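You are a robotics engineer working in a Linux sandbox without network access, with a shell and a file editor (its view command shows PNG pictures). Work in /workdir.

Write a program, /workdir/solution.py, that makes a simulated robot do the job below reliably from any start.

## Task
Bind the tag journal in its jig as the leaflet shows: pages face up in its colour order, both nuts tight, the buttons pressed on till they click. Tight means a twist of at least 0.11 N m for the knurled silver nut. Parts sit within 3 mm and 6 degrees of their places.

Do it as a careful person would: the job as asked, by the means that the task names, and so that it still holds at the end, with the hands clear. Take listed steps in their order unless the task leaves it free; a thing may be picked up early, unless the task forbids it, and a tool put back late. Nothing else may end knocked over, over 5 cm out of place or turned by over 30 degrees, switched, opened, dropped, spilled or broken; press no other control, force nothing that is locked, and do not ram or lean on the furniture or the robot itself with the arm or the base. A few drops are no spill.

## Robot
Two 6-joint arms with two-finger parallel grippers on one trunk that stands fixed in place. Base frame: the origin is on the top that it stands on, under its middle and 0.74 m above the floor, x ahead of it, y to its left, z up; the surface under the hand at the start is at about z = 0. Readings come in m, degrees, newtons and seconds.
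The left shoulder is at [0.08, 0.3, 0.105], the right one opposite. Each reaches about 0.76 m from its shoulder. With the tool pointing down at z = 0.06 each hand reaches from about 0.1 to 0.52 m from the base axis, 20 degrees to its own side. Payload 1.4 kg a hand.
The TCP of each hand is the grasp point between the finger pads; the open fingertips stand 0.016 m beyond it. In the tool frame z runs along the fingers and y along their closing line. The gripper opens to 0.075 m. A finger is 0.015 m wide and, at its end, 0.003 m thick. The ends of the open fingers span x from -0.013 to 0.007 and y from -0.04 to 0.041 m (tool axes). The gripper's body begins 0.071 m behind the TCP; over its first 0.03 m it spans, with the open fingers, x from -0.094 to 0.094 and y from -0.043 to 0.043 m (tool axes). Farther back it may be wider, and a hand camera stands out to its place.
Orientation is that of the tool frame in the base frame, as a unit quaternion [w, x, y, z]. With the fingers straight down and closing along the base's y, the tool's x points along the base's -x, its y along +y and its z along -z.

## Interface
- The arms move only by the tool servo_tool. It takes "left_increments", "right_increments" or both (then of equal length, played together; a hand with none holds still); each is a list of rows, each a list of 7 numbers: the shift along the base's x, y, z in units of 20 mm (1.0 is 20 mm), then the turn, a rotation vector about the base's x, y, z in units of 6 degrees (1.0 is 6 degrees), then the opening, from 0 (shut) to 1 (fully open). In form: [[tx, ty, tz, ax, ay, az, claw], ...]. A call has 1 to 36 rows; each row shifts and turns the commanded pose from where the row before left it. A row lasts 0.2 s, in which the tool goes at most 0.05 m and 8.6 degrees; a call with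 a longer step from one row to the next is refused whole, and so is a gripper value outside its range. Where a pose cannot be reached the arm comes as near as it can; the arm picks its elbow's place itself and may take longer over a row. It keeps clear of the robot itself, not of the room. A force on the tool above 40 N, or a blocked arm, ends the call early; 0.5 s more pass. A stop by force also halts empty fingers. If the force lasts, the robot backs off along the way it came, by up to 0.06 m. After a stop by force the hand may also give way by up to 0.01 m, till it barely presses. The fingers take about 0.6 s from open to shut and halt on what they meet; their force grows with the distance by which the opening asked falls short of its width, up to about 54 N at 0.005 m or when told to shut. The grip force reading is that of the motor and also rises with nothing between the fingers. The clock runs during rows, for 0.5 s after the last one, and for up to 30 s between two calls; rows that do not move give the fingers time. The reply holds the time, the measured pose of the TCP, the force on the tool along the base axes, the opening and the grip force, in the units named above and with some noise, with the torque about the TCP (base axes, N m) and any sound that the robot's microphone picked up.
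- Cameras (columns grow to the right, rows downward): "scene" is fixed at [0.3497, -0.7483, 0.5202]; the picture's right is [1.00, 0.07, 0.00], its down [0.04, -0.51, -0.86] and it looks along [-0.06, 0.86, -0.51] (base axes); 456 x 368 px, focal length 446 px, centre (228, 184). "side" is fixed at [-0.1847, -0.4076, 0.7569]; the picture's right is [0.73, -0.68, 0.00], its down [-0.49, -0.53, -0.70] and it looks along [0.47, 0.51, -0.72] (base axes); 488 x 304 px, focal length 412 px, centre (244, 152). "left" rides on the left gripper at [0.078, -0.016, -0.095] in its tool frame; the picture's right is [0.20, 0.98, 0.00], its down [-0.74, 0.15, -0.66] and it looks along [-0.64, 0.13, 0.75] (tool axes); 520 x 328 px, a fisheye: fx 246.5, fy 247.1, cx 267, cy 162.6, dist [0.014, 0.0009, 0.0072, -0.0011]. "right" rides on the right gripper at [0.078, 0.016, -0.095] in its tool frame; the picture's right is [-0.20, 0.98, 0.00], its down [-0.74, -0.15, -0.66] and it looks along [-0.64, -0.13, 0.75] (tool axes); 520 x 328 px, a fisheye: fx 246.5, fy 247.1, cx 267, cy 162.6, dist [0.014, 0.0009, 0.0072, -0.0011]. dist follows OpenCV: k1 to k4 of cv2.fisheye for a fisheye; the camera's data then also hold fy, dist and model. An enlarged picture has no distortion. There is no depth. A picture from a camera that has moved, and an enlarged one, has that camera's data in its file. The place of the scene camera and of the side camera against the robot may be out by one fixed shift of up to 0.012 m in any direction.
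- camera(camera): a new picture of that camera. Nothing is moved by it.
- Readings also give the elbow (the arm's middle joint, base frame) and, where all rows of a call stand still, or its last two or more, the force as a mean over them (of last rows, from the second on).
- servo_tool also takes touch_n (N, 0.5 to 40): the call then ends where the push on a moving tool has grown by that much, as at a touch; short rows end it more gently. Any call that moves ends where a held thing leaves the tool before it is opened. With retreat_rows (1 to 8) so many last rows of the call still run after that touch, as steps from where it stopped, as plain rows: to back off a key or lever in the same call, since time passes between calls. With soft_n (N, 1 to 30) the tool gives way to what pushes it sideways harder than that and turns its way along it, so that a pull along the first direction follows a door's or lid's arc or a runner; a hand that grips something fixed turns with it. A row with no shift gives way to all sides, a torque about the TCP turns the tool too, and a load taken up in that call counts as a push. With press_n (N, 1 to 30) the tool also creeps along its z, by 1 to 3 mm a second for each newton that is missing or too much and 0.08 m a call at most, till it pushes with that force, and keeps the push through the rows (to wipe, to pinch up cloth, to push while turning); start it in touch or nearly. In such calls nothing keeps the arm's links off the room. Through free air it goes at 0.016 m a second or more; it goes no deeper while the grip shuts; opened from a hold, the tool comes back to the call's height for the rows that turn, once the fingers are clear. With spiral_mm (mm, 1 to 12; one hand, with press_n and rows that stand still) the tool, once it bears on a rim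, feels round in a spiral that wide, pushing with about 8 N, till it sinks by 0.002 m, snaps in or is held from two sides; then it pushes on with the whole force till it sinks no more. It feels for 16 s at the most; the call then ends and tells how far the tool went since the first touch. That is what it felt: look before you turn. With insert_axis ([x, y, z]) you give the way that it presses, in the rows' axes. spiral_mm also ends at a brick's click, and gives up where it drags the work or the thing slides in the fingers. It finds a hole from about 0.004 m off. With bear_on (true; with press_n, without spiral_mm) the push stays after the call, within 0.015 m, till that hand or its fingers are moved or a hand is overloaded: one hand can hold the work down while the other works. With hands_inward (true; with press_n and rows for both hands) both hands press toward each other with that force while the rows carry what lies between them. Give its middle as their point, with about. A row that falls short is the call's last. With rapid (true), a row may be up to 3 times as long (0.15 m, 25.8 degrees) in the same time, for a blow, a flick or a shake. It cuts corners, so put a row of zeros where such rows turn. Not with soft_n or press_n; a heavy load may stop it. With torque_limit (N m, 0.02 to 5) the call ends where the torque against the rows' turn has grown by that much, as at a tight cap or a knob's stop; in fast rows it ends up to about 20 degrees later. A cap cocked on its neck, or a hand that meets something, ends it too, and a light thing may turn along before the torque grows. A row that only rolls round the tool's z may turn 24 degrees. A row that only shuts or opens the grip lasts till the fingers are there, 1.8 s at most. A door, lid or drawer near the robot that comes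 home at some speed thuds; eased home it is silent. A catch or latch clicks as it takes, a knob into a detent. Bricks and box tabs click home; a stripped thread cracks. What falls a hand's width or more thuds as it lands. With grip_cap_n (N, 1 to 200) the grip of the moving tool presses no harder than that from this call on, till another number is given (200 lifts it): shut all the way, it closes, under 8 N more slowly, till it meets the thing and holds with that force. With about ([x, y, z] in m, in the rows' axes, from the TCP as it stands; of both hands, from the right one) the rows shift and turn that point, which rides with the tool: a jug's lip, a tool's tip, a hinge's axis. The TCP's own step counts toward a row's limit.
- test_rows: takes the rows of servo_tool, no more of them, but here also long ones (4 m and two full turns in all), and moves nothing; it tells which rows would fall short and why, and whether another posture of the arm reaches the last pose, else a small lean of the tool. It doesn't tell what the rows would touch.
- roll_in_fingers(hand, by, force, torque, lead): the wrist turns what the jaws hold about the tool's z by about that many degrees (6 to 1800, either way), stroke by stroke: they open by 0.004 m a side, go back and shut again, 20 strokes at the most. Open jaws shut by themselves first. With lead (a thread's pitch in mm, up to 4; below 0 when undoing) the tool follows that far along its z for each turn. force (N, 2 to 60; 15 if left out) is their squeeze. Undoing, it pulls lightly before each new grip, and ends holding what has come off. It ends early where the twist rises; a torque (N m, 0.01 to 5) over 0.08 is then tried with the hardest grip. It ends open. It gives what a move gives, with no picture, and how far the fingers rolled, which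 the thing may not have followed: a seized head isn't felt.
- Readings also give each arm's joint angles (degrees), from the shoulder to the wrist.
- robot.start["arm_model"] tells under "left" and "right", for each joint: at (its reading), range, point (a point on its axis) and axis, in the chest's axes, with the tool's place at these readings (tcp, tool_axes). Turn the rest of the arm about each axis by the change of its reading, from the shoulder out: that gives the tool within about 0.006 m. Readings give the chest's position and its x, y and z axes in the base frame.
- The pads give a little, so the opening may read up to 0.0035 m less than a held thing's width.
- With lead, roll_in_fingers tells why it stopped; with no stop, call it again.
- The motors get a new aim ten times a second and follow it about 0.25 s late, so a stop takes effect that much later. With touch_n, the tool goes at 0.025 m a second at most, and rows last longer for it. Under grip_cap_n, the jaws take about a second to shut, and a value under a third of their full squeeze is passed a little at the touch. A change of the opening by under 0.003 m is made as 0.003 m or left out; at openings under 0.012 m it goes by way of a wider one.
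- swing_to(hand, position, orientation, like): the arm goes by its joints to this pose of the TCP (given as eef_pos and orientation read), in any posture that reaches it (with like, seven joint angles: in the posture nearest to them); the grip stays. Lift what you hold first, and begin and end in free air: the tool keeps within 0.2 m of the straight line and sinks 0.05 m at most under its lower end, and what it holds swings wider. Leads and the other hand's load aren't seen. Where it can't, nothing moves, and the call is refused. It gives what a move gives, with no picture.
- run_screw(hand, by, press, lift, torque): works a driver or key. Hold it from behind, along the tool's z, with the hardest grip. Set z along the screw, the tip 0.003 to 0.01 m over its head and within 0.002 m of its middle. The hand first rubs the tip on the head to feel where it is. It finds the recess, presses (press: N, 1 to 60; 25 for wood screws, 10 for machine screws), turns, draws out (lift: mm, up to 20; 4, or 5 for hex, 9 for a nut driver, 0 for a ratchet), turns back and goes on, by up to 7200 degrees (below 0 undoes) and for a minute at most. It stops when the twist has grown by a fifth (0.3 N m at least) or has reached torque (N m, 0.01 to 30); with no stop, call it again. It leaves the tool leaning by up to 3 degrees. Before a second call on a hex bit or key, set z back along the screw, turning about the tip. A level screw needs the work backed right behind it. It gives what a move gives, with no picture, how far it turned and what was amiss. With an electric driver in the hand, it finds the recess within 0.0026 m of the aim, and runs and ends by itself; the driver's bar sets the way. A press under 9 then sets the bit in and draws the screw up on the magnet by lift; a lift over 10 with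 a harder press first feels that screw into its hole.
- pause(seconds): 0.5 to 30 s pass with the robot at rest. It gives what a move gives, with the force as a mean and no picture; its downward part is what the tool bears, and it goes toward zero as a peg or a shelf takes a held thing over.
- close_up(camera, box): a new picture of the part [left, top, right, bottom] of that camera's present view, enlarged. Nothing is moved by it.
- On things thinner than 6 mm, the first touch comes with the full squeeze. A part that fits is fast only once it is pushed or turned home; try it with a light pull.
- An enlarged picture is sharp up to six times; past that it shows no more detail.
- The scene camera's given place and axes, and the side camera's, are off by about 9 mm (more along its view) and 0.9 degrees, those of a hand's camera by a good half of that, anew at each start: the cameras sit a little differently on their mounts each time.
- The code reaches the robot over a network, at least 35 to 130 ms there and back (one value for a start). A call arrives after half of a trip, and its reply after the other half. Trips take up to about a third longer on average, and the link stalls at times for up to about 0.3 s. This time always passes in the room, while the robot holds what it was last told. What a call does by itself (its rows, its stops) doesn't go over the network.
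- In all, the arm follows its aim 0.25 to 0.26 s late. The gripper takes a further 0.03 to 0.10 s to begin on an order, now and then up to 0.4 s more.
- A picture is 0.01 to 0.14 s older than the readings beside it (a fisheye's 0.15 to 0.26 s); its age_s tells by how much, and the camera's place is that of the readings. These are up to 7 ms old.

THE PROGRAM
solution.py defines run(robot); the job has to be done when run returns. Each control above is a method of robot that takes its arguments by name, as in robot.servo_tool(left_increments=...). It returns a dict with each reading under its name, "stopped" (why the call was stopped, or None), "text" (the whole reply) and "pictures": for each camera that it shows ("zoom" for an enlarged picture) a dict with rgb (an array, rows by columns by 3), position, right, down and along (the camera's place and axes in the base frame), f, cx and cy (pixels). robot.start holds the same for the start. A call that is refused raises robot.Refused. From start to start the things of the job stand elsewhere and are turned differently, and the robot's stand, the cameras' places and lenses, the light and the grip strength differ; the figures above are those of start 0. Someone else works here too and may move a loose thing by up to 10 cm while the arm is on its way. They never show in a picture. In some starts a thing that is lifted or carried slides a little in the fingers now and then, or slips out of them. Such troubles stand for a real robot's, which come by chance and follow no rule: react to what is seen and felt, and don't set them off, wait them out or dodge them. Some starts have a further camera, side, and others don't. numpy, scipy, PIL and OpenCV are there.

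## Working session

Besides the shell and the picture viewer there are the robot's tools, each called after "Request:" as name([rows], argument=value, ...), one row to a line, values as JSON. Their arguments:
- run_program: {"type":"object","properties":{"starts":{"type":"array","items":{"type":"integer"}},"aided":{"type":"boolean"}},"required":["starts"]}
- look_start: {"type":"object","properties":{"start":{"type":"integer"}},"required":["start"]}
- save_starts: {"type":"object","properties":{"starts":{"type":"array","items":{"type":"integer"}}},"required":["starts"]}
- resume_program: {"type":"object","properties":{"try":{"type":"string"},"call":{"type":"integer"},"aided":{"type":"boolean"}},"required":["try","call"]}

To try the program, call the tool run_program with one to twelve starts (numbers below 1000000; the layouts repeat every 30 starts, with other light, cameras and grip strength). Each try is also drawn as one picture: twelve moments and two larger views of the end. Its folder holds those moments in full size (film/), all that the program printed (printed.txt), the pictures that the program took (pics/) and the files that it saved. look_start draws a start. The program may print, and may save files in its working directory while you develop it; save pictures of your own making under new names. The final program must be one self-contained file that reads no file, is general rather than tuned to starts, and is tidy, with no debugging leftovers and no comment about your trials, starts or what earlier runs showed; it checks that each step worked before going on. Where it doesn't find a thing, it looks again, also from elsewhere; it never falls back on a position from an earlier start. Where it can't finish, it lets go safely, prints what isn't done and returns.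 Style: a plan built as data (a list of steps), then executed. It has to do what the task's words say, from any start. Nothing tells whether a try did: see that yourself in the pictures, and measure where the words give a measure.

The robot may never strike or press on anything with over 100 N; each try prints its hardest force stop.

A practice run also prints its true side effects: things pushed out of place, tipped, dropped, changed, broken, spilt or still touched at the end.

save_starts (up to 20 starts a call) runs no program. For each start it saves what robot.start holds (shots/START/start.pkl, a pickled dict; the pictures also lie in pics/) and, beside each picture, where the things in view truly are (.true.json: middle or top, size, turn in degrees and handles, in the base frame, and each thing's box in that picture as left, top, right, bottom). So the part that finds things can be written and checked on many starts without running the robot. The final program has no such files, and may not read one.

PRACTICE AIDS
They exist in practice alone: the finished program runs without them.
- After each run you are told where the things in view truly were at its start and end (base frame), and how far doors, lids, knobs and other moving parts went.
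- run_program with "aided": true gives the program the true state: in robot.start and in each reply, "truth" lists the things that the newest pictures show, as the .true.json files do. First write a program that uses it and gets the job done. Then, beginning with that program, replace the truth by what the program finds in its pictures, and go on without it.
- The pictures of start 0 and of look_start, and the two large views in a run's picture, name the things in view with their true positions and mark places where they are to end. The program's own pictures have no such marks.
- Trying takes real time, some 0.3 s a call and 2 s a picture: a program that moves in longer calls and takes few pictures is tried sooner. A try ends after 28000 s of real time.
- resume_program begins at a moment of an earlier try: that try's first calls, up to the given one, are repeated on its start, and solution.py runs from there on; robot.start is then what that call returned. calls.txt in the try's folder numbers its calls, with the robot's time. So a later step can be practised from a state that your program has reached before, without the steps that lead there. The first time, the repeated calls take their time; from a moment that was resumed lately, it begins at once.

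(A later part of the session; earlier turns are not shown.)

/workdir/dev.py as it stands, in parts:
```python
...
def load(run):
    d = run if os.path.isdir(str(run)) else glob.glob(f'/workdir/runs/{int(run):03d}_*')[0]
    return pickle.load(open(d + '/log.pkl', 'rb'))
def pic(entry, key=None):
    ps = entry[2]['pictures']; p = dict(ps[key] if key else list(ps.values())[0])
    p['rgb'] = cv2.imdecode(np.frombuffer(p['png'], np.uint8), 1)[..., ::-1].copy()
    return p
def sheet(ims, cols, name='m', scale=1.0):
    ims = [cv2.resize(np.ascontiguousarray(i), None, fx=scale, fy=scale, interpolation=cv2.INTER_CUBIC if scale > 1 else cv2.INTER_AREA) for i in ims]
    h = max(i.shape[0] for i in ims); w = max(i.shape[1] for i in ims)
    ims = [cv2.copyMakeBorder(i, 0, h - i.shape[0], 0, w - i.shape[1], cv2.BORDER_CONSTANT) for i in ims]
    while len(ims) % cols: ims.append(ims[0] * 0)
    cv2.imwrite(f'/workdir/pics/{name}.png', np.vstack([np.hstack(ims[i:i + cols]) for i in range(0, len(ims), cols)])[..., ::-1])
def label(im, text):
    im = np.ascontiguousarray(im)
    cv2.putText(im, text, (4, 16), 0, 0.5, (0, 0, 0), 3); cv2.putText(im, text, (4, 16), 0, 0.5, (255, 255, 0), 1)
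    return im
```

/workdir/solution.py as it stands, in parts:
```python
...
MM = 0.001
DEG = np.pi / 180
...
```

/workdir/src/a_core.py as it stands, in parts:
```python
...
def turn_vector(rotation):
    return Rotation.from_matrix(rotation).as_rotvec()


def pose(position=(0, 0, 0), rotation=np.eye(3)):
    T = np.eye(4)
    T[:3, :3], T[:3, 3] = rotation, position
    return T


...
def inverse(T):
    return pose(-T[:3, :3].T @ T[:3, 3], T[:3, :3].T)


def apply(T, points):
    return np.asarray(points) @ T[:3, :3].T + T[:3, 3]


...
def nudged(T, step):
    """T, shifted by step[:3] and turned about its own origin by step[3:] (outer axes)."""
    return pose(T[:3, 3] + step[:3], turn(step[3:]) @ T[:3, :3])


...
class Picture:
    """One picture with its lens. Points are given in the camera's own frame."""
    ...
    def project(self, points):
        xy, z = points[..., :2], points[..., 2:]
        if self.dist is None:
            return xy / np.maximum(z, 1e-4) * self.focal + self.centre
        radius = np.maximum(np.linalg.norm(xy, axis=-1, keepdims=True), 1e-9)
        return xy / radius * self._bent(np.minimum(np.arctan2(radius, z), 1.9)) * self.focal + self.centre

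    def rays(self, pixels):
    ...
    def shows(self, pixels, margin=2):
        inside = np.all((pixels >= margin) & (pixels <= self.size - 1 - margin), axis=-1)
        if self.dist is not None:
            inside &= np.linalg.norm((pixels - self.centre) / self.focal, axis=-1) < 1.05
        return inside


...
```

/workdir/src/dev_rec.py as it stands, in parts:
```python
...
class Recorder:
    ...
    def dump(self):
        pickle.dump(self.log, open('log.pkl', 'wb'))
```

```bash
cd /workdir && cat src/dev_rec.py src/exp_arm.py src/exp3.py dev.py off4.py off5.py tools_truth.py
```

```text
import pickle, time
class Recorder:
    def __init__(self, robot, jpeg=False):
        self._r = robot; self.start = robot.start; self.Refused = robot.Refused
        self.jpeg = jpeg
        self.log = [('start', {}, self._pack(robot.start))]
    def _pack(self, r):
        out = {k: v for k, v in r.items() if k != 'pictures'}
        out['pictures'] = {}
        for k, p in r.get('pictures', {}).items():
            q = {a: b for a, b in p.items() if a != 'rgb'}
            im = np.ascontiguousarray(np.asarray(p['rgb'])[..., ::-1])
            q['png'] = (cv2.imencode('.jpg', im, [cv2.IMWRITE_JPEG_QUALITY, 96, cv2.IMWRITE_JPEG_SAMPLING_FACTOR, cv2.IMWRITE_JPEG_SAMPLING_FACTOR_444]) if self.jpeg else cv2.imencode('.png', im))[1].tobytes()
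            out['pictures'][k] = q
        return out
    def __getattr__(self, name):
        f = getattr(self._r, name)
        def call(**kw):
            try:
                r = f(**kw)
            except self.Refused as e:
                self.log.append((name, kw, {'refused': str(e), 'pictures': {}}))
                raise
            self.log.append((name, kw, self._pack(r)))
            return r
        return call
    def note(self, **kw):
        self.log[-1][2].setdefault('notes', []).append(kw)
    def dump(self):
        pickle.dump(self.log, open('log.pkl', 'wb'))

class Arm:
    def __init__(self, robot, side):
        self.robot, self.side = robot, side
        self.chain = Chain(robot.start["arm_model"][side], np.array(robot.start["chest position"]))
        self.take(robot.start)
        self.aim = self.read.copy()
        self.claw = 1.0
    def take(self, reply):
        self.reply = reply
        s = self.side
        self.read = pose(reply[s + "_eef_pos"], Rotation.from_quat(np.roll(reply[s + "_orientation"], -1)).as_matrix())
        self.joints = np.array(reply[s + "_joint angles"])[self.chain.used] * DEG
    def move(self, T, speed=30 * MM, rate=7 * DEG, rest=1, **kw):
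        step = between(self.aim, T)
        n = int(max(1, np.ceil(np.linalg.norm(step[:3]) / speed), np.ceil(np.linalg.norm(step[3:]) / rate)))
        rows = [[*map(float, step[:3] / n / 0.02), *map(float, step[3:] / n / (6 * DEG)), self.claw]] * n + [[0] * 6 + [self.claw]] * rest
        self.take(self.robot.servo_tool(**{self.side + "_increments": rows}, **kw))
        self.aim = T.copy()
        if self.reply["stopped"]:
            print("stopped", self.reply["stopped"]); self.aim = self.read.copy()

def run(robot):
    robot = Recorder(robot)
    try:
        for side, s in (("left", 1), ("right", -1)):
            arm = Arm(robot, side)
            poses = [(.3,.24,.125,90,0),(.3,.11,.125,90,0),(.27,-.01,.12,90,10),(.17,.13,.12,170,0),(.3,.37,.125,90,0)]
            if s < 0: poses += [(.3,.4,.125,180,0),(.28,.43,.125,270,0),(.26,.55,.125,270,0)]
            for x, y, z, h, l in poses:
                T = pose((x, s * y, z), hand_down(s * h * DEG, l * DEG))
                arm.move(T, speed=45*MM, rate=8.4*DEG)
                r = robot.camera(camera=side)
                p = Picture(r["pictures"][side])
                for t in r["truth"]:
                    if "nut" in t["name"] or "button" in t["name"]:
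                        c = apply(inverse(p.read), t["centre"]); u = p.project(c)
                        if np.linalg.norm(c) < .3 and p.shows(u, 10) and u[1] < 170:
                            robot.close_up(camera=side, box=[int(v) for v in (max(0, u[0] - 40), max(0, u[1] - 40), min(520, u[0] + 40), u[1] + 40)])
    finally:
        robot.dump()
import pickle, glob, sys, os, cv2, numpy as np
np.set_printoptions(suppress=True, linewidth=170, precision=2)
def load(run):
    d = run if os.path.isdir(str(run)) else glob.glob(f'/workdir/runs/{int(run):03d}_*')[0]
    return pickle.load(open(d + '/log.pkl', 'rb'))
def pic(entry, key=None):
    ps = entry[2]['pictures']; p = dict(ps[key] if key else list(ps.values())[0])
    p['rgb'] = cv2.imdecode(np.frombuffer(p['png'], np.uint8), 1)[..., ::-1].copy()
    return p
def sheet(ims, cols, name='m', scale=1.0):
    ims = [cv2.resize(np.ascontiguousarray(i), None, fx=scale, fy=scale, interpolation=cv2.INTER_CUBIC if scale > 1 else cv2.INTER_AREA) for i in ims]
    h = max(i.shape[0] for i in ims); w = max(i.shape[1] for i in ims)
    ims = [cv2.copyMakeBorder(i, 0, h - i.shape[0], 0, w - i.shape[1], cv2.BORDER_CONSTANT) for i in ims]
    while len(ims) % cols: ims.append(ims[0] * 0)
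    cv2.imwrite(f'/workdir/pics/{name}.png', np.vstack([np.hstack(ims[i:i + cols]) for i in range(0, len(ims), cols)])[..., ::-1])
def label(im, text):
    im = np.ascontiguousarray(im)
    cv2.putText(im, text, (4, 16), 0, 0.5, (0, 0, 0), 3); cv2.putText(im, text, (4, 16), 0, 0.5, (255, 255, 0), 1)
    return im
from off1 import *
G,views=pickle.load(open('views.pkl','rb'))
def basis(ch,q,C):
    T,J=ch.forward(q); c=C[:3,3]
    ax=J[3:].T; Jc=np.vstack([J[:3]+np.cross(ax,c-T[:3,3]).T,J[3:]])
    R=C[:3,:3]; M=np.zeros((6,6)); M[:3,:3]=R; M[3:,3:]=R
    # points on joints
    Tm=np.eye(4); pts=[]; frames=[]
    for a,axis,pt in zip(q-ch.at,ch.axes,ch.points):
        pts.append(apply(Tm,pt)); r=turn(axis*a); Tm=Tm@pose(pt-r@pt,r); frames.append(Tm[:3,:3])
    pts=np.array(pts); masses=[(pts[2],1.2,2),(pts[3],.9,3),((pts[5]+T[:3,3])/2,.9,6)]
    tau=np.array([sum(m*np.cross(p-pts[j],-EZ*9.81)@ax[j] for p,m,k in masses if k>j) for j in range(6)])
    def rot(a,p): return np.r_[np.cross(a,c-p),a]
    base=np.array([np.r_[e,0,0,0] for e in np.eye(3)]+[rot(e,pts[0]) for e in(EX,EY)]).T
    link=np.array([np.r_[unit(pts[j+1]-pts[j]),0,0,0] for j in(1,2)]).T
    tilt=np.array([rot(frames[j]@e,pts[j+1]) for j in(0,1,2) for e in(EX,EZ)]).T
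    return dict(off=Jc,mount=M,sag=(Jc*tau/5)[:,1:5],base=base,link=link,tilt=tilt,gain=Jc*(q-ch.at),harm=np.hstack([Jc*np.sin(q),Jc*np.cos(q)]))
if __name__=='__main__':
  for run in sorted({v['run'] for v in views}):
    st=load(run)[0][2]
    for s in('left','right'):
        ch=Chain(st['arm_model'][s],np.array(st['chest position']))
        V=[v for v in views if v['run']==run and v['side']==s and v['w']>200 and v['kind']=='camera' and v['rms']<.4]
        B=[basis(ch,np.array(v['rep'][s+'_joint angles'])[ch.used]*DEG,v['C']) for v in V]
        Y=np.array([between(v['read'],v['C']) for v in V]); W=np.r_[[1/.3e-3]*3,[1/(.1*DEG)]*3]
        print(run,s,len(V))
        for ks in(['off','mount'],['off','mount','sag'],['off','mount','base'],['off','mount','sag','base'],['off','mount','sag','gain'],['off','mount','sag','base','link','tilt','gain']):
            A=np.array([np.hstack([b[k] for k in ks]) for b in B]); n=A.shape[2]
            A2=(A*W[None,:,None]).reshape(-1,n); x=np.linalg.solve(A2.T@A2+np.eye(n)/.02**2,A2.T@(Y*W).ravel())
            r=Y-A@x; r[:,:3]+=np.cross(r[:,3:],np.array([v['rep'][s+'_eef_pos']-v['C'][:3,3] for v in V]))
            print('  ',np.std(r[:,:3],0)/MM,np.std(r[:,3:],0)/DEG,ks[2:])
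            if ks[2:]==['sag']: print('        ',x[:6]/DEG,x[6:9]/MM,x[9:]/DEG)
from dev import *
for f in ['a_core','b_shapes','c_vision']: exec(open(f'src/{f}.py').read())
def draw(view,shape,T,im=None,k=2,col=(0,255,0)):
    if im is None: im=cv2.resize(view.picture.rgb,None,fx=k,fy=k,interpolation=cv2.INTER_CUBIC)
    s,_=view._visible(shape,T)
    for (x,y),sure in zip((view.project(apply(T,s[:,:3]))+.5)*k-.5,s[:,7]): cv2.circle(im,(int(x*8),int(y*8)),8,col if sure else (255,0,255),-1,cv2.LINE_AA,3)
    return im
if __name__=='__main__':
    ims=[]
    for st in [0,2,7,16]:
        L=load(f'runs/008_start{st}')
        for h in('left','right'):
            Xs=[];ps=[]
            for i,e in enumerate(L):
                if e[0]=='camera' and e[1]['camera']==h:
                    d=L[i-1][2]; p=pic(e); ps.append(p['rgb'])
                    Xs.append(inverse(pose(d[h+'_eef_pos'],Rotation.from_quat(np.roll(d[h+'_orientation'],-1)).as_matrix()))@Picture(p).read)
            D=np.array([np.r_[X[:3,3]/MM,turn_vector(X[:3,:3])/DEG] for X in Xs]); print(st,h,D.mean(0),D.std(0))
            p['rgb']=np.mean(ps,0).astype(np.uint8); v=View(Picture(p),Xs[0],[]); sh=fingers_shape(.075)
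            s=v.fit(sh,np.eye(4),spread(4*MM,.4*DEG)); print('    ',s.pose[:3,3]/MM,turn_vector(s.pose[:3,:3])/DEG,s.quality)
            ims.append(draw(v,sh,s.pose,k=3)[300:750,330:1260])
    sheet(ims[:6],2)
import json,glob,sys
def things(s):
    out=[]
    for f in glob.glob(f'shots/{s}/pics/*.true.json'):
        for t in json.load(open(f))['things']:
            if not any(o['name']==t['name'] and o.get('centre')==t.get('centre') for o in out): out.append(t)
    return out
if __name__=='__main__':
    names={}
    for s in range(30):
        T=things(s)
        for t in T: names.setdefault(t['name'],t)
        line=f'{s}: '
        for n in ['black tag page','red front cover','pink tag page','knurled silver nut']:
            for t in T:
                if t['name']==n: line+=f"{n.split()[0]} {t['centre']} {t['yaw']:.0f}; "
        print(line)
    for n,t in names.items(): print(t)
```

View /workdir/start0/pics/000_scene.png

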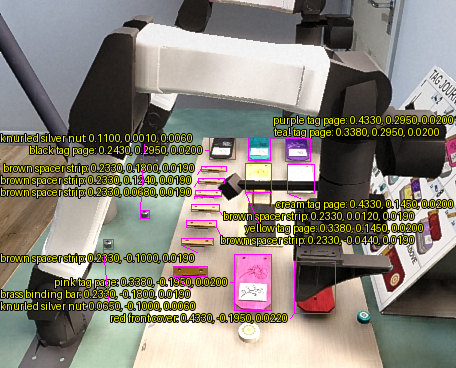

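```bash
cd /workdir && python -c "
from dev import *
L=load('runs/008_start0')
ims=[label(pic(e)['rgb'],str(i)) for i,e in enumerate(L) if e[0]=='camera']
sheet(ims,3)
print([(i,e[0]) for i,e in enumerate(L)])
"
```

```text
[(0, 'start'), (1, 'servo_tool'), (2, 'camera'), (3, 'servo_tool'), (4, 'camera'), (5, 'servo_tool'), (6, 'camera'), (7, 'close_up'), (8, 'servo_tool'), (9, 'camera'), (10, 'close_up'), (11, 'servo_tool'), (12, 'camera'), (13, 'servo_tool'), (14, 'camera'), (15, 'servo_tool'), (16, 'camera'), (17, 'servo_tool'), (18, 'camera'), (19, 'close_up'), (20, 'servo_tool'), (21, 'camera'), (22, 'close_up'), (23, 'servo_tool'), (24, 'camera'), (25, 'servo_tool'), (26, 'camera'), (27, 'servo_tool'), (28, 'camera'), (29, 'servo_tool'), (30, 'camera')]
```

View /workdir/pics/m.png

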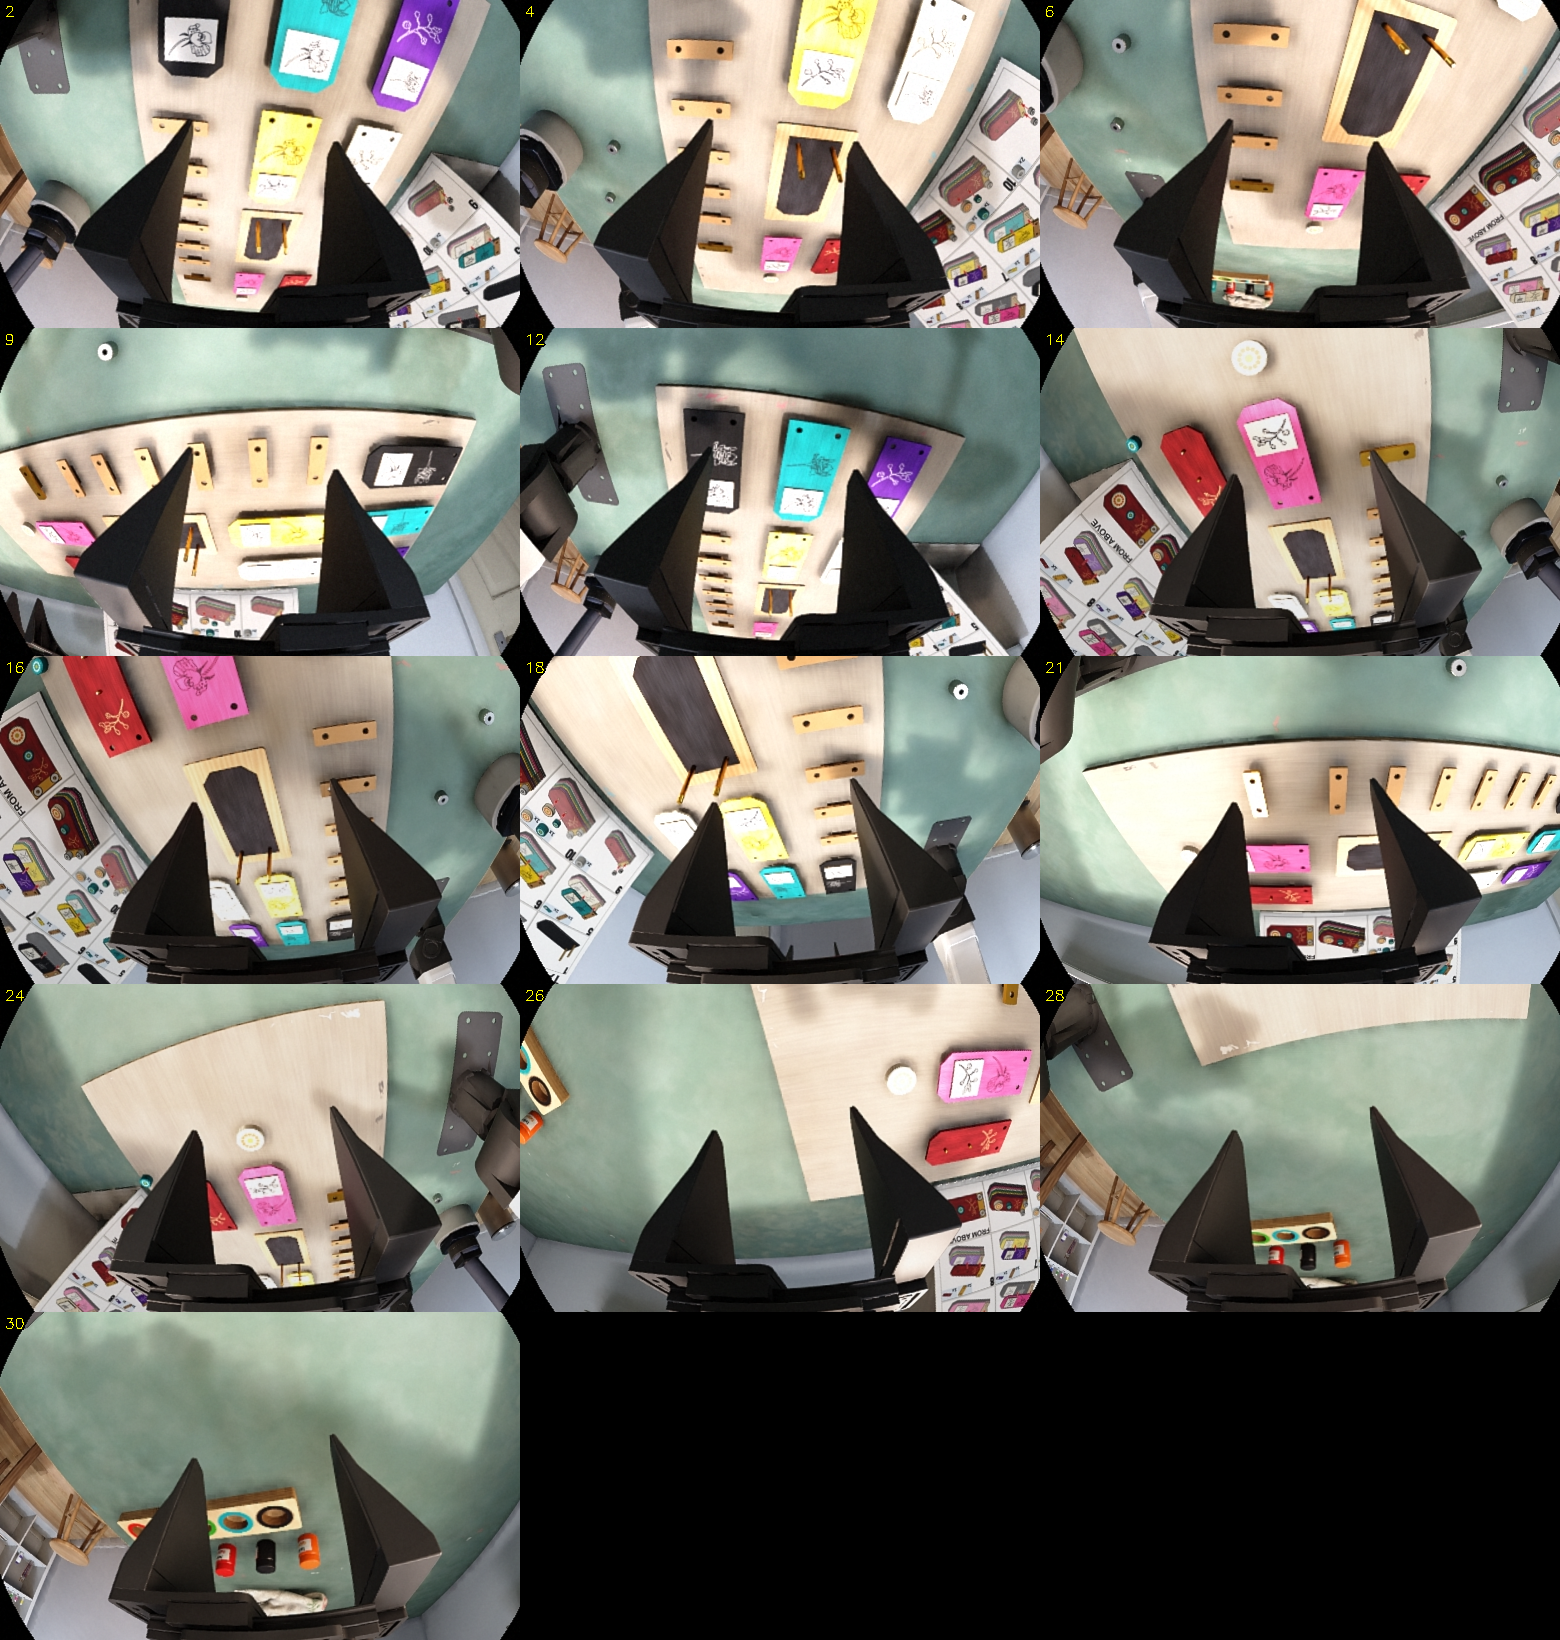

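```bash
cd /workdir && cat > off6.py <<'EOF'
from off5 import *
import json
# finger silhouettes back-projected on the planes x=+7 (outer edge) and y=+-37.5 (inner edge), nominal camera
import matplotlib
matplotlib.use('Agg')
import matplotlib.pyplot as plt
fig,ax=plt.subplots(2,4,figsize=(18,11))
for st in [0,1,2,3,4,5,7,9,16,17,21,28]:
    L=load(f'runs/008_start{st}')
    for hi,h in enumerate(('left','right')):
        ps=[]
        for i,e in enumerate(L):
            if e[0]=='camera' and e[1]['camera']==h:
                d=L[i-1][2]; p=pic(e); ps.append(p['rgb'])
                X=inverse(pose(d[h+'_eef_pos'],Rotation.from_quat(np.roll(d[h+'_orientation'],-1)).as_matrix()))@Picture(p).read
        m=np.mean(ps,0).mean(2); P=Picture(p)
        big=cv2.resize(m.astype(np.float32),None,fx=4,fy=4,interpolation=cv2.INTER_CUBIC)
        mask=(big<95).astype(np.uint8); mask[:100*4]=0; mask[260*4:]=0; mask[:,:60*4]=0; mask[:,460*4:]=0
        cs=sorted(cv2.findContours(mask,cv2.RETR_EXTERNAL,cv2.CHAIN_APPROX_NONE)[0],key=len)[-2:]
        for c in cs:
            px=(c[:,0]+.5)/4-.5; r=P.rays(px)@X[:3,:3].T; o=X[:3,3]
            sg=np.sign((o+r.mean(0)*.1)[1])
            a=o+r*((.007-o[0])/r[:,:1]); b=o+r*((sg*.0375-o[1])/r[:,1:2])
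            k=hi*2+int(sg>0)
            ax[0,k].plot(sg*a[:,1]/MM-37.5,a[:,2]/MM,lw=.5); ax[0,k].set_xlim(-15,35); ax[0,k].set_ylim(-50,30); ax[0,k].grid(True); ax[0,k].set_title(f'{h} {sg}')
            ax[1,k].plot(b[:,0]/MM,b[:,2]/MM,lw=.5); ax[1,k].set_xlim(-80,20); ax[1,k].set_ylim(-70,40); ax[1,k].grid(True)
plt.tight_layout(); plt.savefig('pics/m.png',dpi=80)
EOF
python off6.py
```

```text
Traceback (most recent call last):
  File "/workdir/off6.py", line 4, in <module>
    import matplotlib
ModuleNotFoundError: No module named 'matplotlib'
```

```bash
cd /workdir && python -c "
from dev import *
L=load('runs/006_start0')
for i in [34,35,36,37,38,39]: print(i,L[i][0],L[i][1] if L[i][0]!='servo_tool' else L[i][2].get('left_opening'))
ims=[label(pic(L[i])['rgb'],str(i)) for i in [35,37,39,86,88,90]]
ims=[(255*(i/255.)**.55).astype(np.uint8) for i in ims]
sheet(ims,3)
"
```

```text
34 servo_tool 0.038
35 close_up {'camera': 'left', 'box': [170, 80, 360, 190]}
36 servo_tool 0.0
37 close_up {'camera': 'left', 'box': [170, 80, 360, 190]}
38 servo_tool 0.075
39 close_up {'camera': 'left', 'box': [170, 80, 360, 190]}
```

View /workdir/pics/m.png

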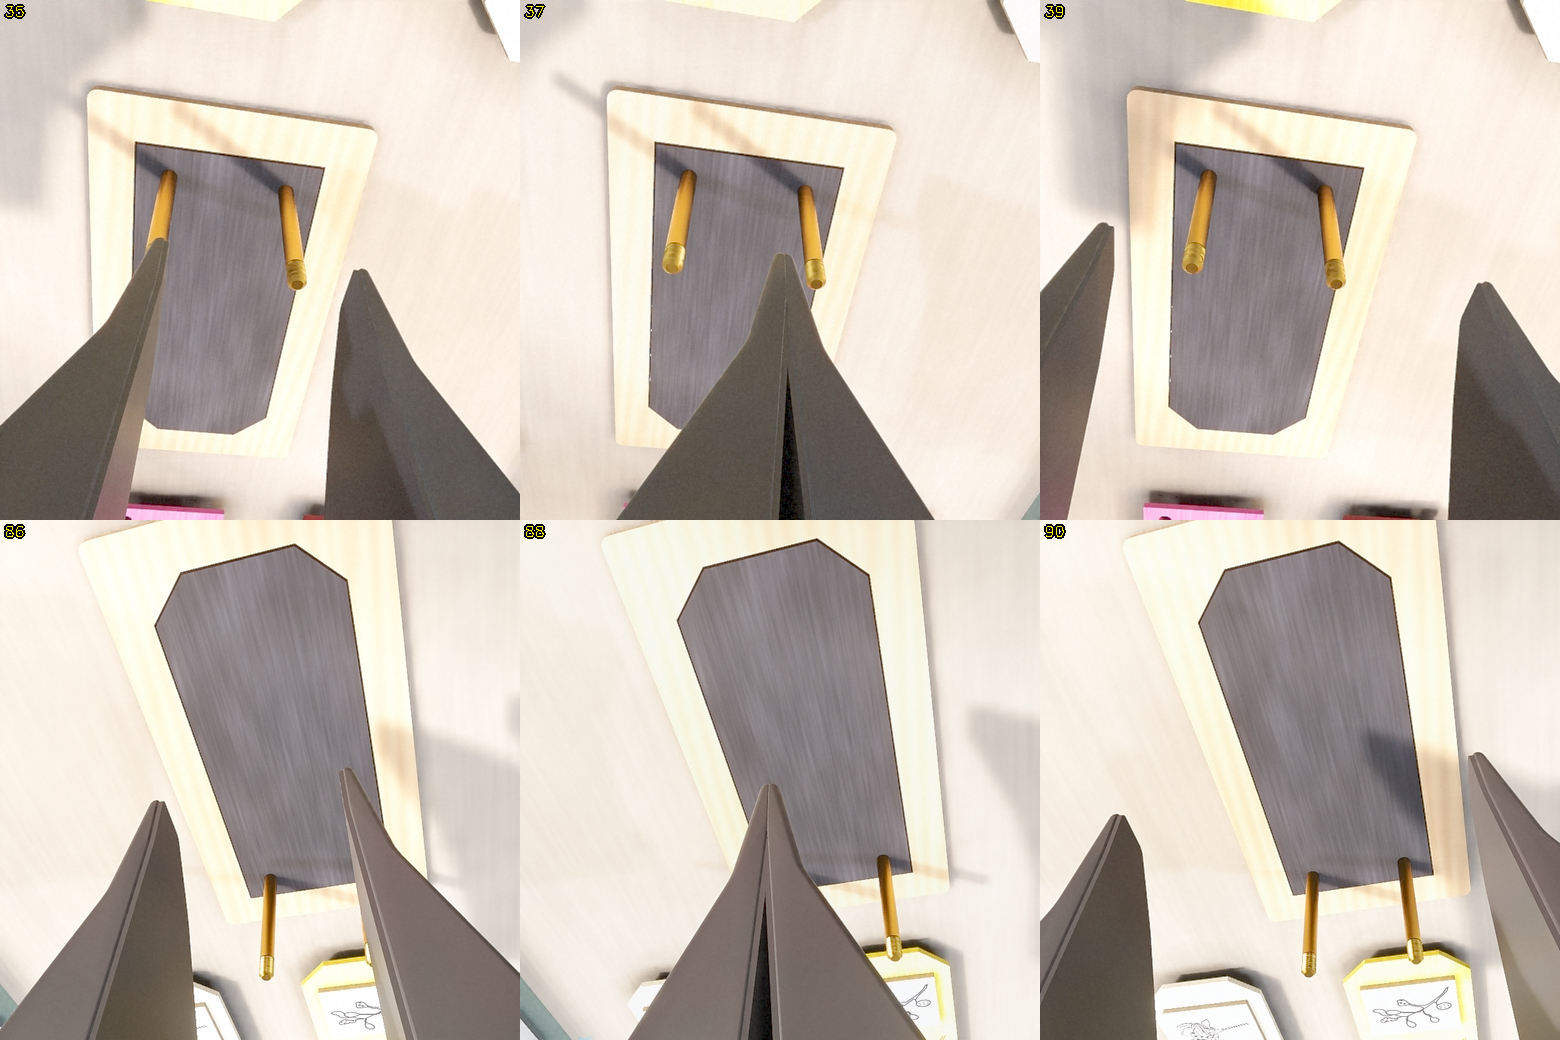

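```bash
cd /workdir && cat > off6.py <<'EOF'
from off5 import *
from scipy.optimize import least_squares
def Xof(d,h,p): return inverse(pose(d[h+'_eef_pos'],Rotation.from_quat(np.roll(d[h+'_orientation'],-1)).as_matrix()))@Picture(p).read
sets={}; Xs={'left':[],'right':[]}
for st in [0,1,2,3,4,5,7,9,16,17,21,28]:
    L=load(f'runs/008_start{st}')
    for h in('left','right'):
        ps=[]
        for i,e in enumerate(L):
            if e[0]=='camera' and e[1]['camera']==h:
                p=pic(e); ps.append(p['rgb']); Xs[h].append(Xof(L[i-1][2],h,p))
        p['rgb']=np.mean(ps,0).astype(np.uint8); sets[st,h]=[(Picture(p),75.)]
for st in[0,2,3]:
    L=load(f'runs/006_start{st}')
    for i,e in enumerate(L):
        if e[0]=='close_up' and e[1]['box']==[170,80,360,190]:
            h=e[1]['camera']; o=L[i-1][1][h+'_increments'][-1][6]*75
            sets[st,h].append((Picture(pic(e)),o))
X0={h:pose(np.mean([X[:3,3] for X in v],0),Rotation.from_matrix([X[:3,:3] for X in v]).mean().as_matrix()) for h,v in Xs.items()}
for h in X0: print(h,X0[h][:3,3]/MM,turn_vector(X0[h][:3,:3])/DEG)
def sdf(P):
    g=cv2.resize(P.rgb.max(2).astype(np.float32),None,fx=4,fy=4,interpolation=cv2.INTER_CUBIC)
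    lo=cv2.erode(g,np.ones((25,25))); hi=cv2.dilate(g,np.ones((25,25)))
    m=np.where(hi-lo>60,g<(lo+hi)/2,g<100).astype(np.uint8)
    d=cv2.distanceTransform(1-m,cv2.DIST_L2,0)-cv2.distanceTransform(m,cv2.DIST_L2,0)
    return cv2.GaussianBlur(d,(0,0),1.5)/4
S={k:[sdf(P) for P,o in v] for k,v in sets.items()}
V0=np.array([[7,22,-35],[7,7,-4],[7,2.2,16],[7,0,16],[-4.5,0,16],[-40,0,-22]],float)
def pts(V,o):
    out=[]
    for sg in(-1,1):
        W=np.c_[V[:,0],sg*(o/2+V[:,1]),V[:,2]]*MM
        for k,(a,b) in enumerate(zip(W,W[1:])):
            if o==0 and k>2: continue
            out+=[a+(b-a)*t for t in (np.linspace(.1,.9,7) if k!=2 else [.4,.45,.5,.55,.6])]
    return np.array(out)
keys=list(sets)
def one(V,m,k):
    C=nudged(X0[k[1]],m*np.r_[[MM]*3,[DEG]*3]); r=[m/np.r_[[3]*3,[.3]*3]*.5]
    for (P,o),d in zip(sets[k],S[k]):
        px=P.project(apply(inverse(C),pts(V,o))); ok=P.shows(px)
        r.append(ndimage.map_coordinates(d,((px+.5)*4-.5)[:,::-1].T,order=1,mode='nearest')*ok/(1 if P.dist is not None else 2))
    return np.concatenate(r)
M=np.zeros((len(keys),6)); V=V0.copy()
for it,fs in enumerate([5,3,2]):
    for j,k in enumerate(keys): M[j]=least_squares(lambda m:one(V,m,k),M[j],loss='soft_l1',f_scale=fs,diff_step=None,x_scale=1).x
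    V=least_squares(lambda v:np.concatenate([one(v.reshape(-1,3),M[j],k) for j,k in enumerate(keys)]+[(v-V0.ravel())/5]),V.ravel(),loss='soft_l1',f_scale=fs,max_nfev=10).x.reshape(-1,3)
n=[len(one(V,M[j],k)) for j,k in enumerate(keys)]
sp=np.zeros((sum(n)+18,18+M.size),bool); sp[:,:18]=1; a=0
for j,c in enumerate(n): sp[a:a+c,18+6*j:24+6*j]=1; a+=c
W=np.ones((6,3))/5; W[2:5,2]=10; W[2:4,0]=10; W[3:5,1]=5; W[0,2]=5; W[5,2]=5
f=lambda x:np.concatenate([one(x[:18].reshape(-1,3),x[18+6*j:24+6*j],k) for j,k in enumerate(keys)]+[(x[:18]-V0.ravel())*W.ravel()])
s=least_squares(f,np.r_[V.ravel(),M.ravel()],jac_sparsity=sp,loss='soft_l1',f_scale=.7,max_nfev=80)
V=s.x[:18].reshape(-1,3); M=s.x[18:].reshape(-1,6); print(V); print(np.median(abs(s.fun)))
for k,m in zip(keys,M): print(k,m)
print(M.mean(0),M.std(0))
ims=[]
for k in [(0,'left'),(2,'right')]:
    for P,o in sets[k]:
        im=P.rgb.copy(); C=nudged(X0[k[1]],M[keys.index(k)]*np.r_[[MM]*3,[DEG]*3])
        for x,y in P.project(apply(inverse(C),pts(V,o))): cv2.circle(im,(int(x*8),int(y*8)),8,(0,255,0),-1,cv2.LINE_AA,3)
        ims.append(im)
sheet(ims,4,scale=.9)
pickle.dump((V,dict(zip(keys,M)),X0),open('fingers.pkl','wb'))
EOF
time python off6.py
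```

```text
left [ 77.54 -16.04 -93.7 ] [-34.34 -27.95  74.7 ]
right [ 77.96  16.27 -94.39] [-29.49 -36.24  96.82]
[[  6.42  18.41 -38.81]
 [  6.9    5.67  -3.12]
 [  8.43   2.38  14.05]
 [  6.97   0.16  15.66]
 [ -5.     0.04  15.76]
 [-35.98   0.35 -23.27]]
0.6258406937122345
(0, 'left') [-0.59  0.12  2.18 -0.51 -0.47 -0.2 ]
(0, 'right') [ 0.34  0.16  0.85 -0.47  0.66 -0.74]
(1, 'left') [ 0.27 -0.5  -1.57  0.51  0.27  0.12]
(1, 'right') [ 1.87  3.48 -1.92  0.39  0.03 -0.02]
(2, 'left') [ 0.71  0.06  0.72  0.17  2.75 -0.41]
(2, 'right') [-1.15 -0.06  2.07 -0.25  0.03 -0.04]
(3, 'left') [ 6.9   0.57 -9.9  -0.67 -0.06 -1.06]
(3, 'right') [ 0.33  0.37  0.61 -0.6   1.94 -0.6 ]
(4, 'left') [-0.44 -0.98 -0.61  0.84  0.1   0.44]
(4, 'right') [-5.46  0.59  0.24 -0.04  1.31  0.81]
(5, 'left') [ 0.39  0.31 -1.01 -0.28 -1.88 -0.12]
(5, 'right') [-1.47 -0.89  2.76  0.5  -0.1   0.78]
(7, 'left') [ 3.38 -0.7   0.18 -0.09  1.3   0.05]
(7, 'right') [-2.41 -0.97  7.27  0.55 -0.36  1.49]
(9, 'left') [ 0.57  0.04  3.35 -0.83  0.52 -1.08]
(9, 'right') [ 1.63 -0.31 -4.54  1.53  4.09  0.24]
(16, 'left') [ 2.09 -1.22 -1.1  -1.44 -0.32 -2.21]
(16, 'right') [ 0.11  0.19  0.33  0.5  -0.25  0.43]
(17, 'left') [-0.73  0.59 -0.19 -0.81 -0.46 -0.6 ]
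(17, 'right') [ 3.62 -0.96 -0.58  1.02 -0.05  0.69]
(21, 'left') [ 0.6  -0.06  1.   -0.46 -0.47 -0.09]
(21, 'right') [-0.39 -0.11  2.56  0.95 -0.07 -0.12]
(28, 'left') [ 1.22 -1.76 -0.42 -0.64  1.28  0.26]
(28, 'right') [ 0.23 -0.12 -0.19 -1.16  2.77 -1.93]
[ 0.48 -0.09  0.09 -0.05  0.52 -0.16] [2.24 0.97 3.01 0.74 1.28 0.82]
real	0m17.436s
user	0m19.770s
sys	0m0.917s
```

View /workdir/pics/m.png

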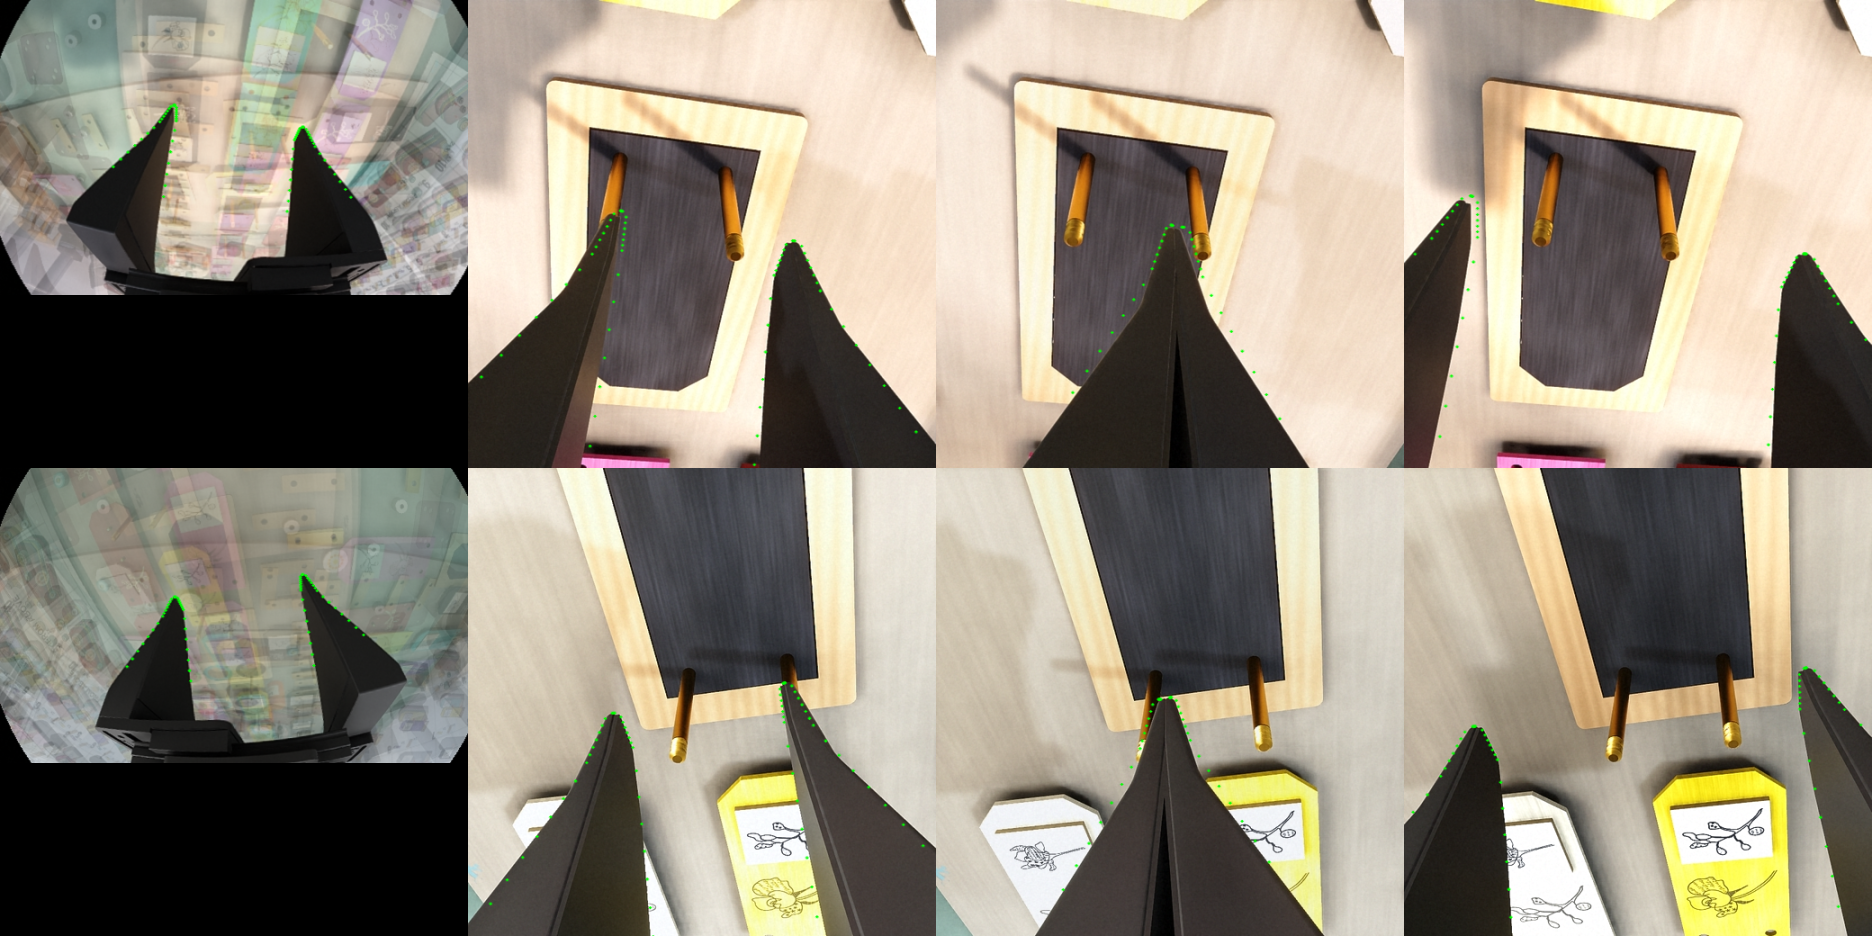

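```bash
cd /workdir && python - <<'EOF'
s=open('off6.py').read()
a=s.index("M=np.zeros((len(keys),6))"); b=s.index("for k,m in zip(keys,M)")
s=s[:a]+'''M=np.zeros((len(keys),6)); V0=np.array([[7,18,-32],[7,4.5,-3],[7,1.2,16],[7,0,16],[-4.5,0,16],[-40,0,-22]],float); V=V0.copy()
W=np.ones((6,3))/3; W[2:5,2]=10; W[2:4,0]=10; W[0,2]=5; W[5,2]=5; W=W.ravel()
for it,fs in enumerate([8,8,8,6,6,4,4,3,3,2,2,1.5,1.5,1,1,1]+[.6]*14):
    N=18+M.size; H=np.zeros((N,N)); g=np.zeros(N); rs=[]
    for j,k in enumerate(keys):
        x=np.r_[V.ravel(),M[j]]; F=lambda x:one(x[:18].reshape(-1,3),x[18:],k)
        r=F(x); J=np.array([(F(x+e*.03)-r)/.03 for e in np.eye(24)]).T; w=1/(1+(r/fs)**2); w[:6]=1
        ix=np.r_[:18,18+6*j:24+6*j]; H[np.ix_(ix,ix)]+=J.T@(J*w[:,None]); g[ix]+=J.T@(w*r); rs.append(r[6:])
    Wi=W if it>3 else W*0+100
    H[:18,:18]+=np.diag(Wi**2); g[:18]+=Wi**2*(V-V0).ravel()
    d=-np.linalg.solve(H+np.eye(N)*.05,g)*.7; V=V+d[:18].reshape(-1,3); M+=d[18:].reshape(-1,6)
print(V,np.median(abs(np.concatenate(rs))))
'''+s[b:]
open('off6.py','w').write(s)
EOF
time python off6.py
```

```text
left [ 77.54 -16.04 -93.7 ] [-34.34 -27.95  74.7 ]
right [ 77.96  16.27 -94.39] [-29.49 -36.24  96.82]
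[[  8.9   14.17 -31.8 ]
 [  8.12   6.69 -10.96]
 [  7.09   3.06  16.03]
 [  6.93   0.3   15.97]
 [ -4.74   0.18  16.  ]
 [-37.65   1.23 -22.06]] 0.2230900451540947
(0, 'left') [-2.05  3.1   3.33 -0.29  0.23  1.07]
(0, 'right') [ 1.44  2.49 -0.06 -0.06  0.32  0.08]
(1, 'left') [ 8.65 -1.83 -6.06  0.49  0.19 -0.56]
(1, 'right') [ 2.36  2.17 -4.2  -0.13  0.38 -0.35]
(2, 'left') [4.45 3.17 3.84 1.08 0.61 0.59]
(2, 'right') [-1.84  0.47  0.6  -0.24  0.66  0.22]
(3, 'left') [  7.67   6.89 -12.05   1.16   0.24   0.65]
(3, 'right') [ 2.98  1.87  2.91 -0.21  0.36 -0.17]
(4, 'left') [ 10.82  -0.61 -10.04   0.41  -0.05   0.11]
(4, 'right') [-5.07 -2.17  7.   -0.67  0.04  0.13]
(5, 'left') [-1.24  1.68 -7.03  0.61 -0.01  0.03]
(5, 'right') [-1.85 -3.67  3.8  -0.06  0.14 -0.29]
(7, 'left') [5.51 0.35 1.84 0.27 0.13 0.3 ]
(7, 'right') [-2.68 -4.93  7.66 -0.43  0.03  0.12]
(9, 'left') [ 1.91  3.35  2.96  0.22  0.22 -0.13]
(9, 'right') [ 9.53 -2.83 -2.07  0.36  0.31 -0.15]
(16, 'left') [ 4.89  5.33 -7.92  0.    0.03  0.25]
(16, 'right') [ 0.37 -1.6  -1.08 -0.16  0.05  0.02]
(17, 'left') [-1.14  3.26 -2.35  0.11  0.3   0.08]
(17, 'right') [ 4.61 -3.64 -1.31  0.14 -0.17  0.  ]
(21, 'left') [2.31 2.21 3.03 0.23 0.41 0.5 ]
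(21, 'right') [-0.99 -1.89  2.02  0.29  0.37 -0.49]
(28, 'left') [ 6.17 -1.66 -5.44  0.67  0.16  0.14]
(28, 'right') [ 8.88  6.77 -8.3   0.58 -0.23 -0.09]
[ 2.74  0.76 -1.21  0.18  0.2   0.09] [4.32 3.22 5.29 0.44 0.21 0.36]
real	0m12.901s
user	0m13.841s
sys	0m0.632s
```

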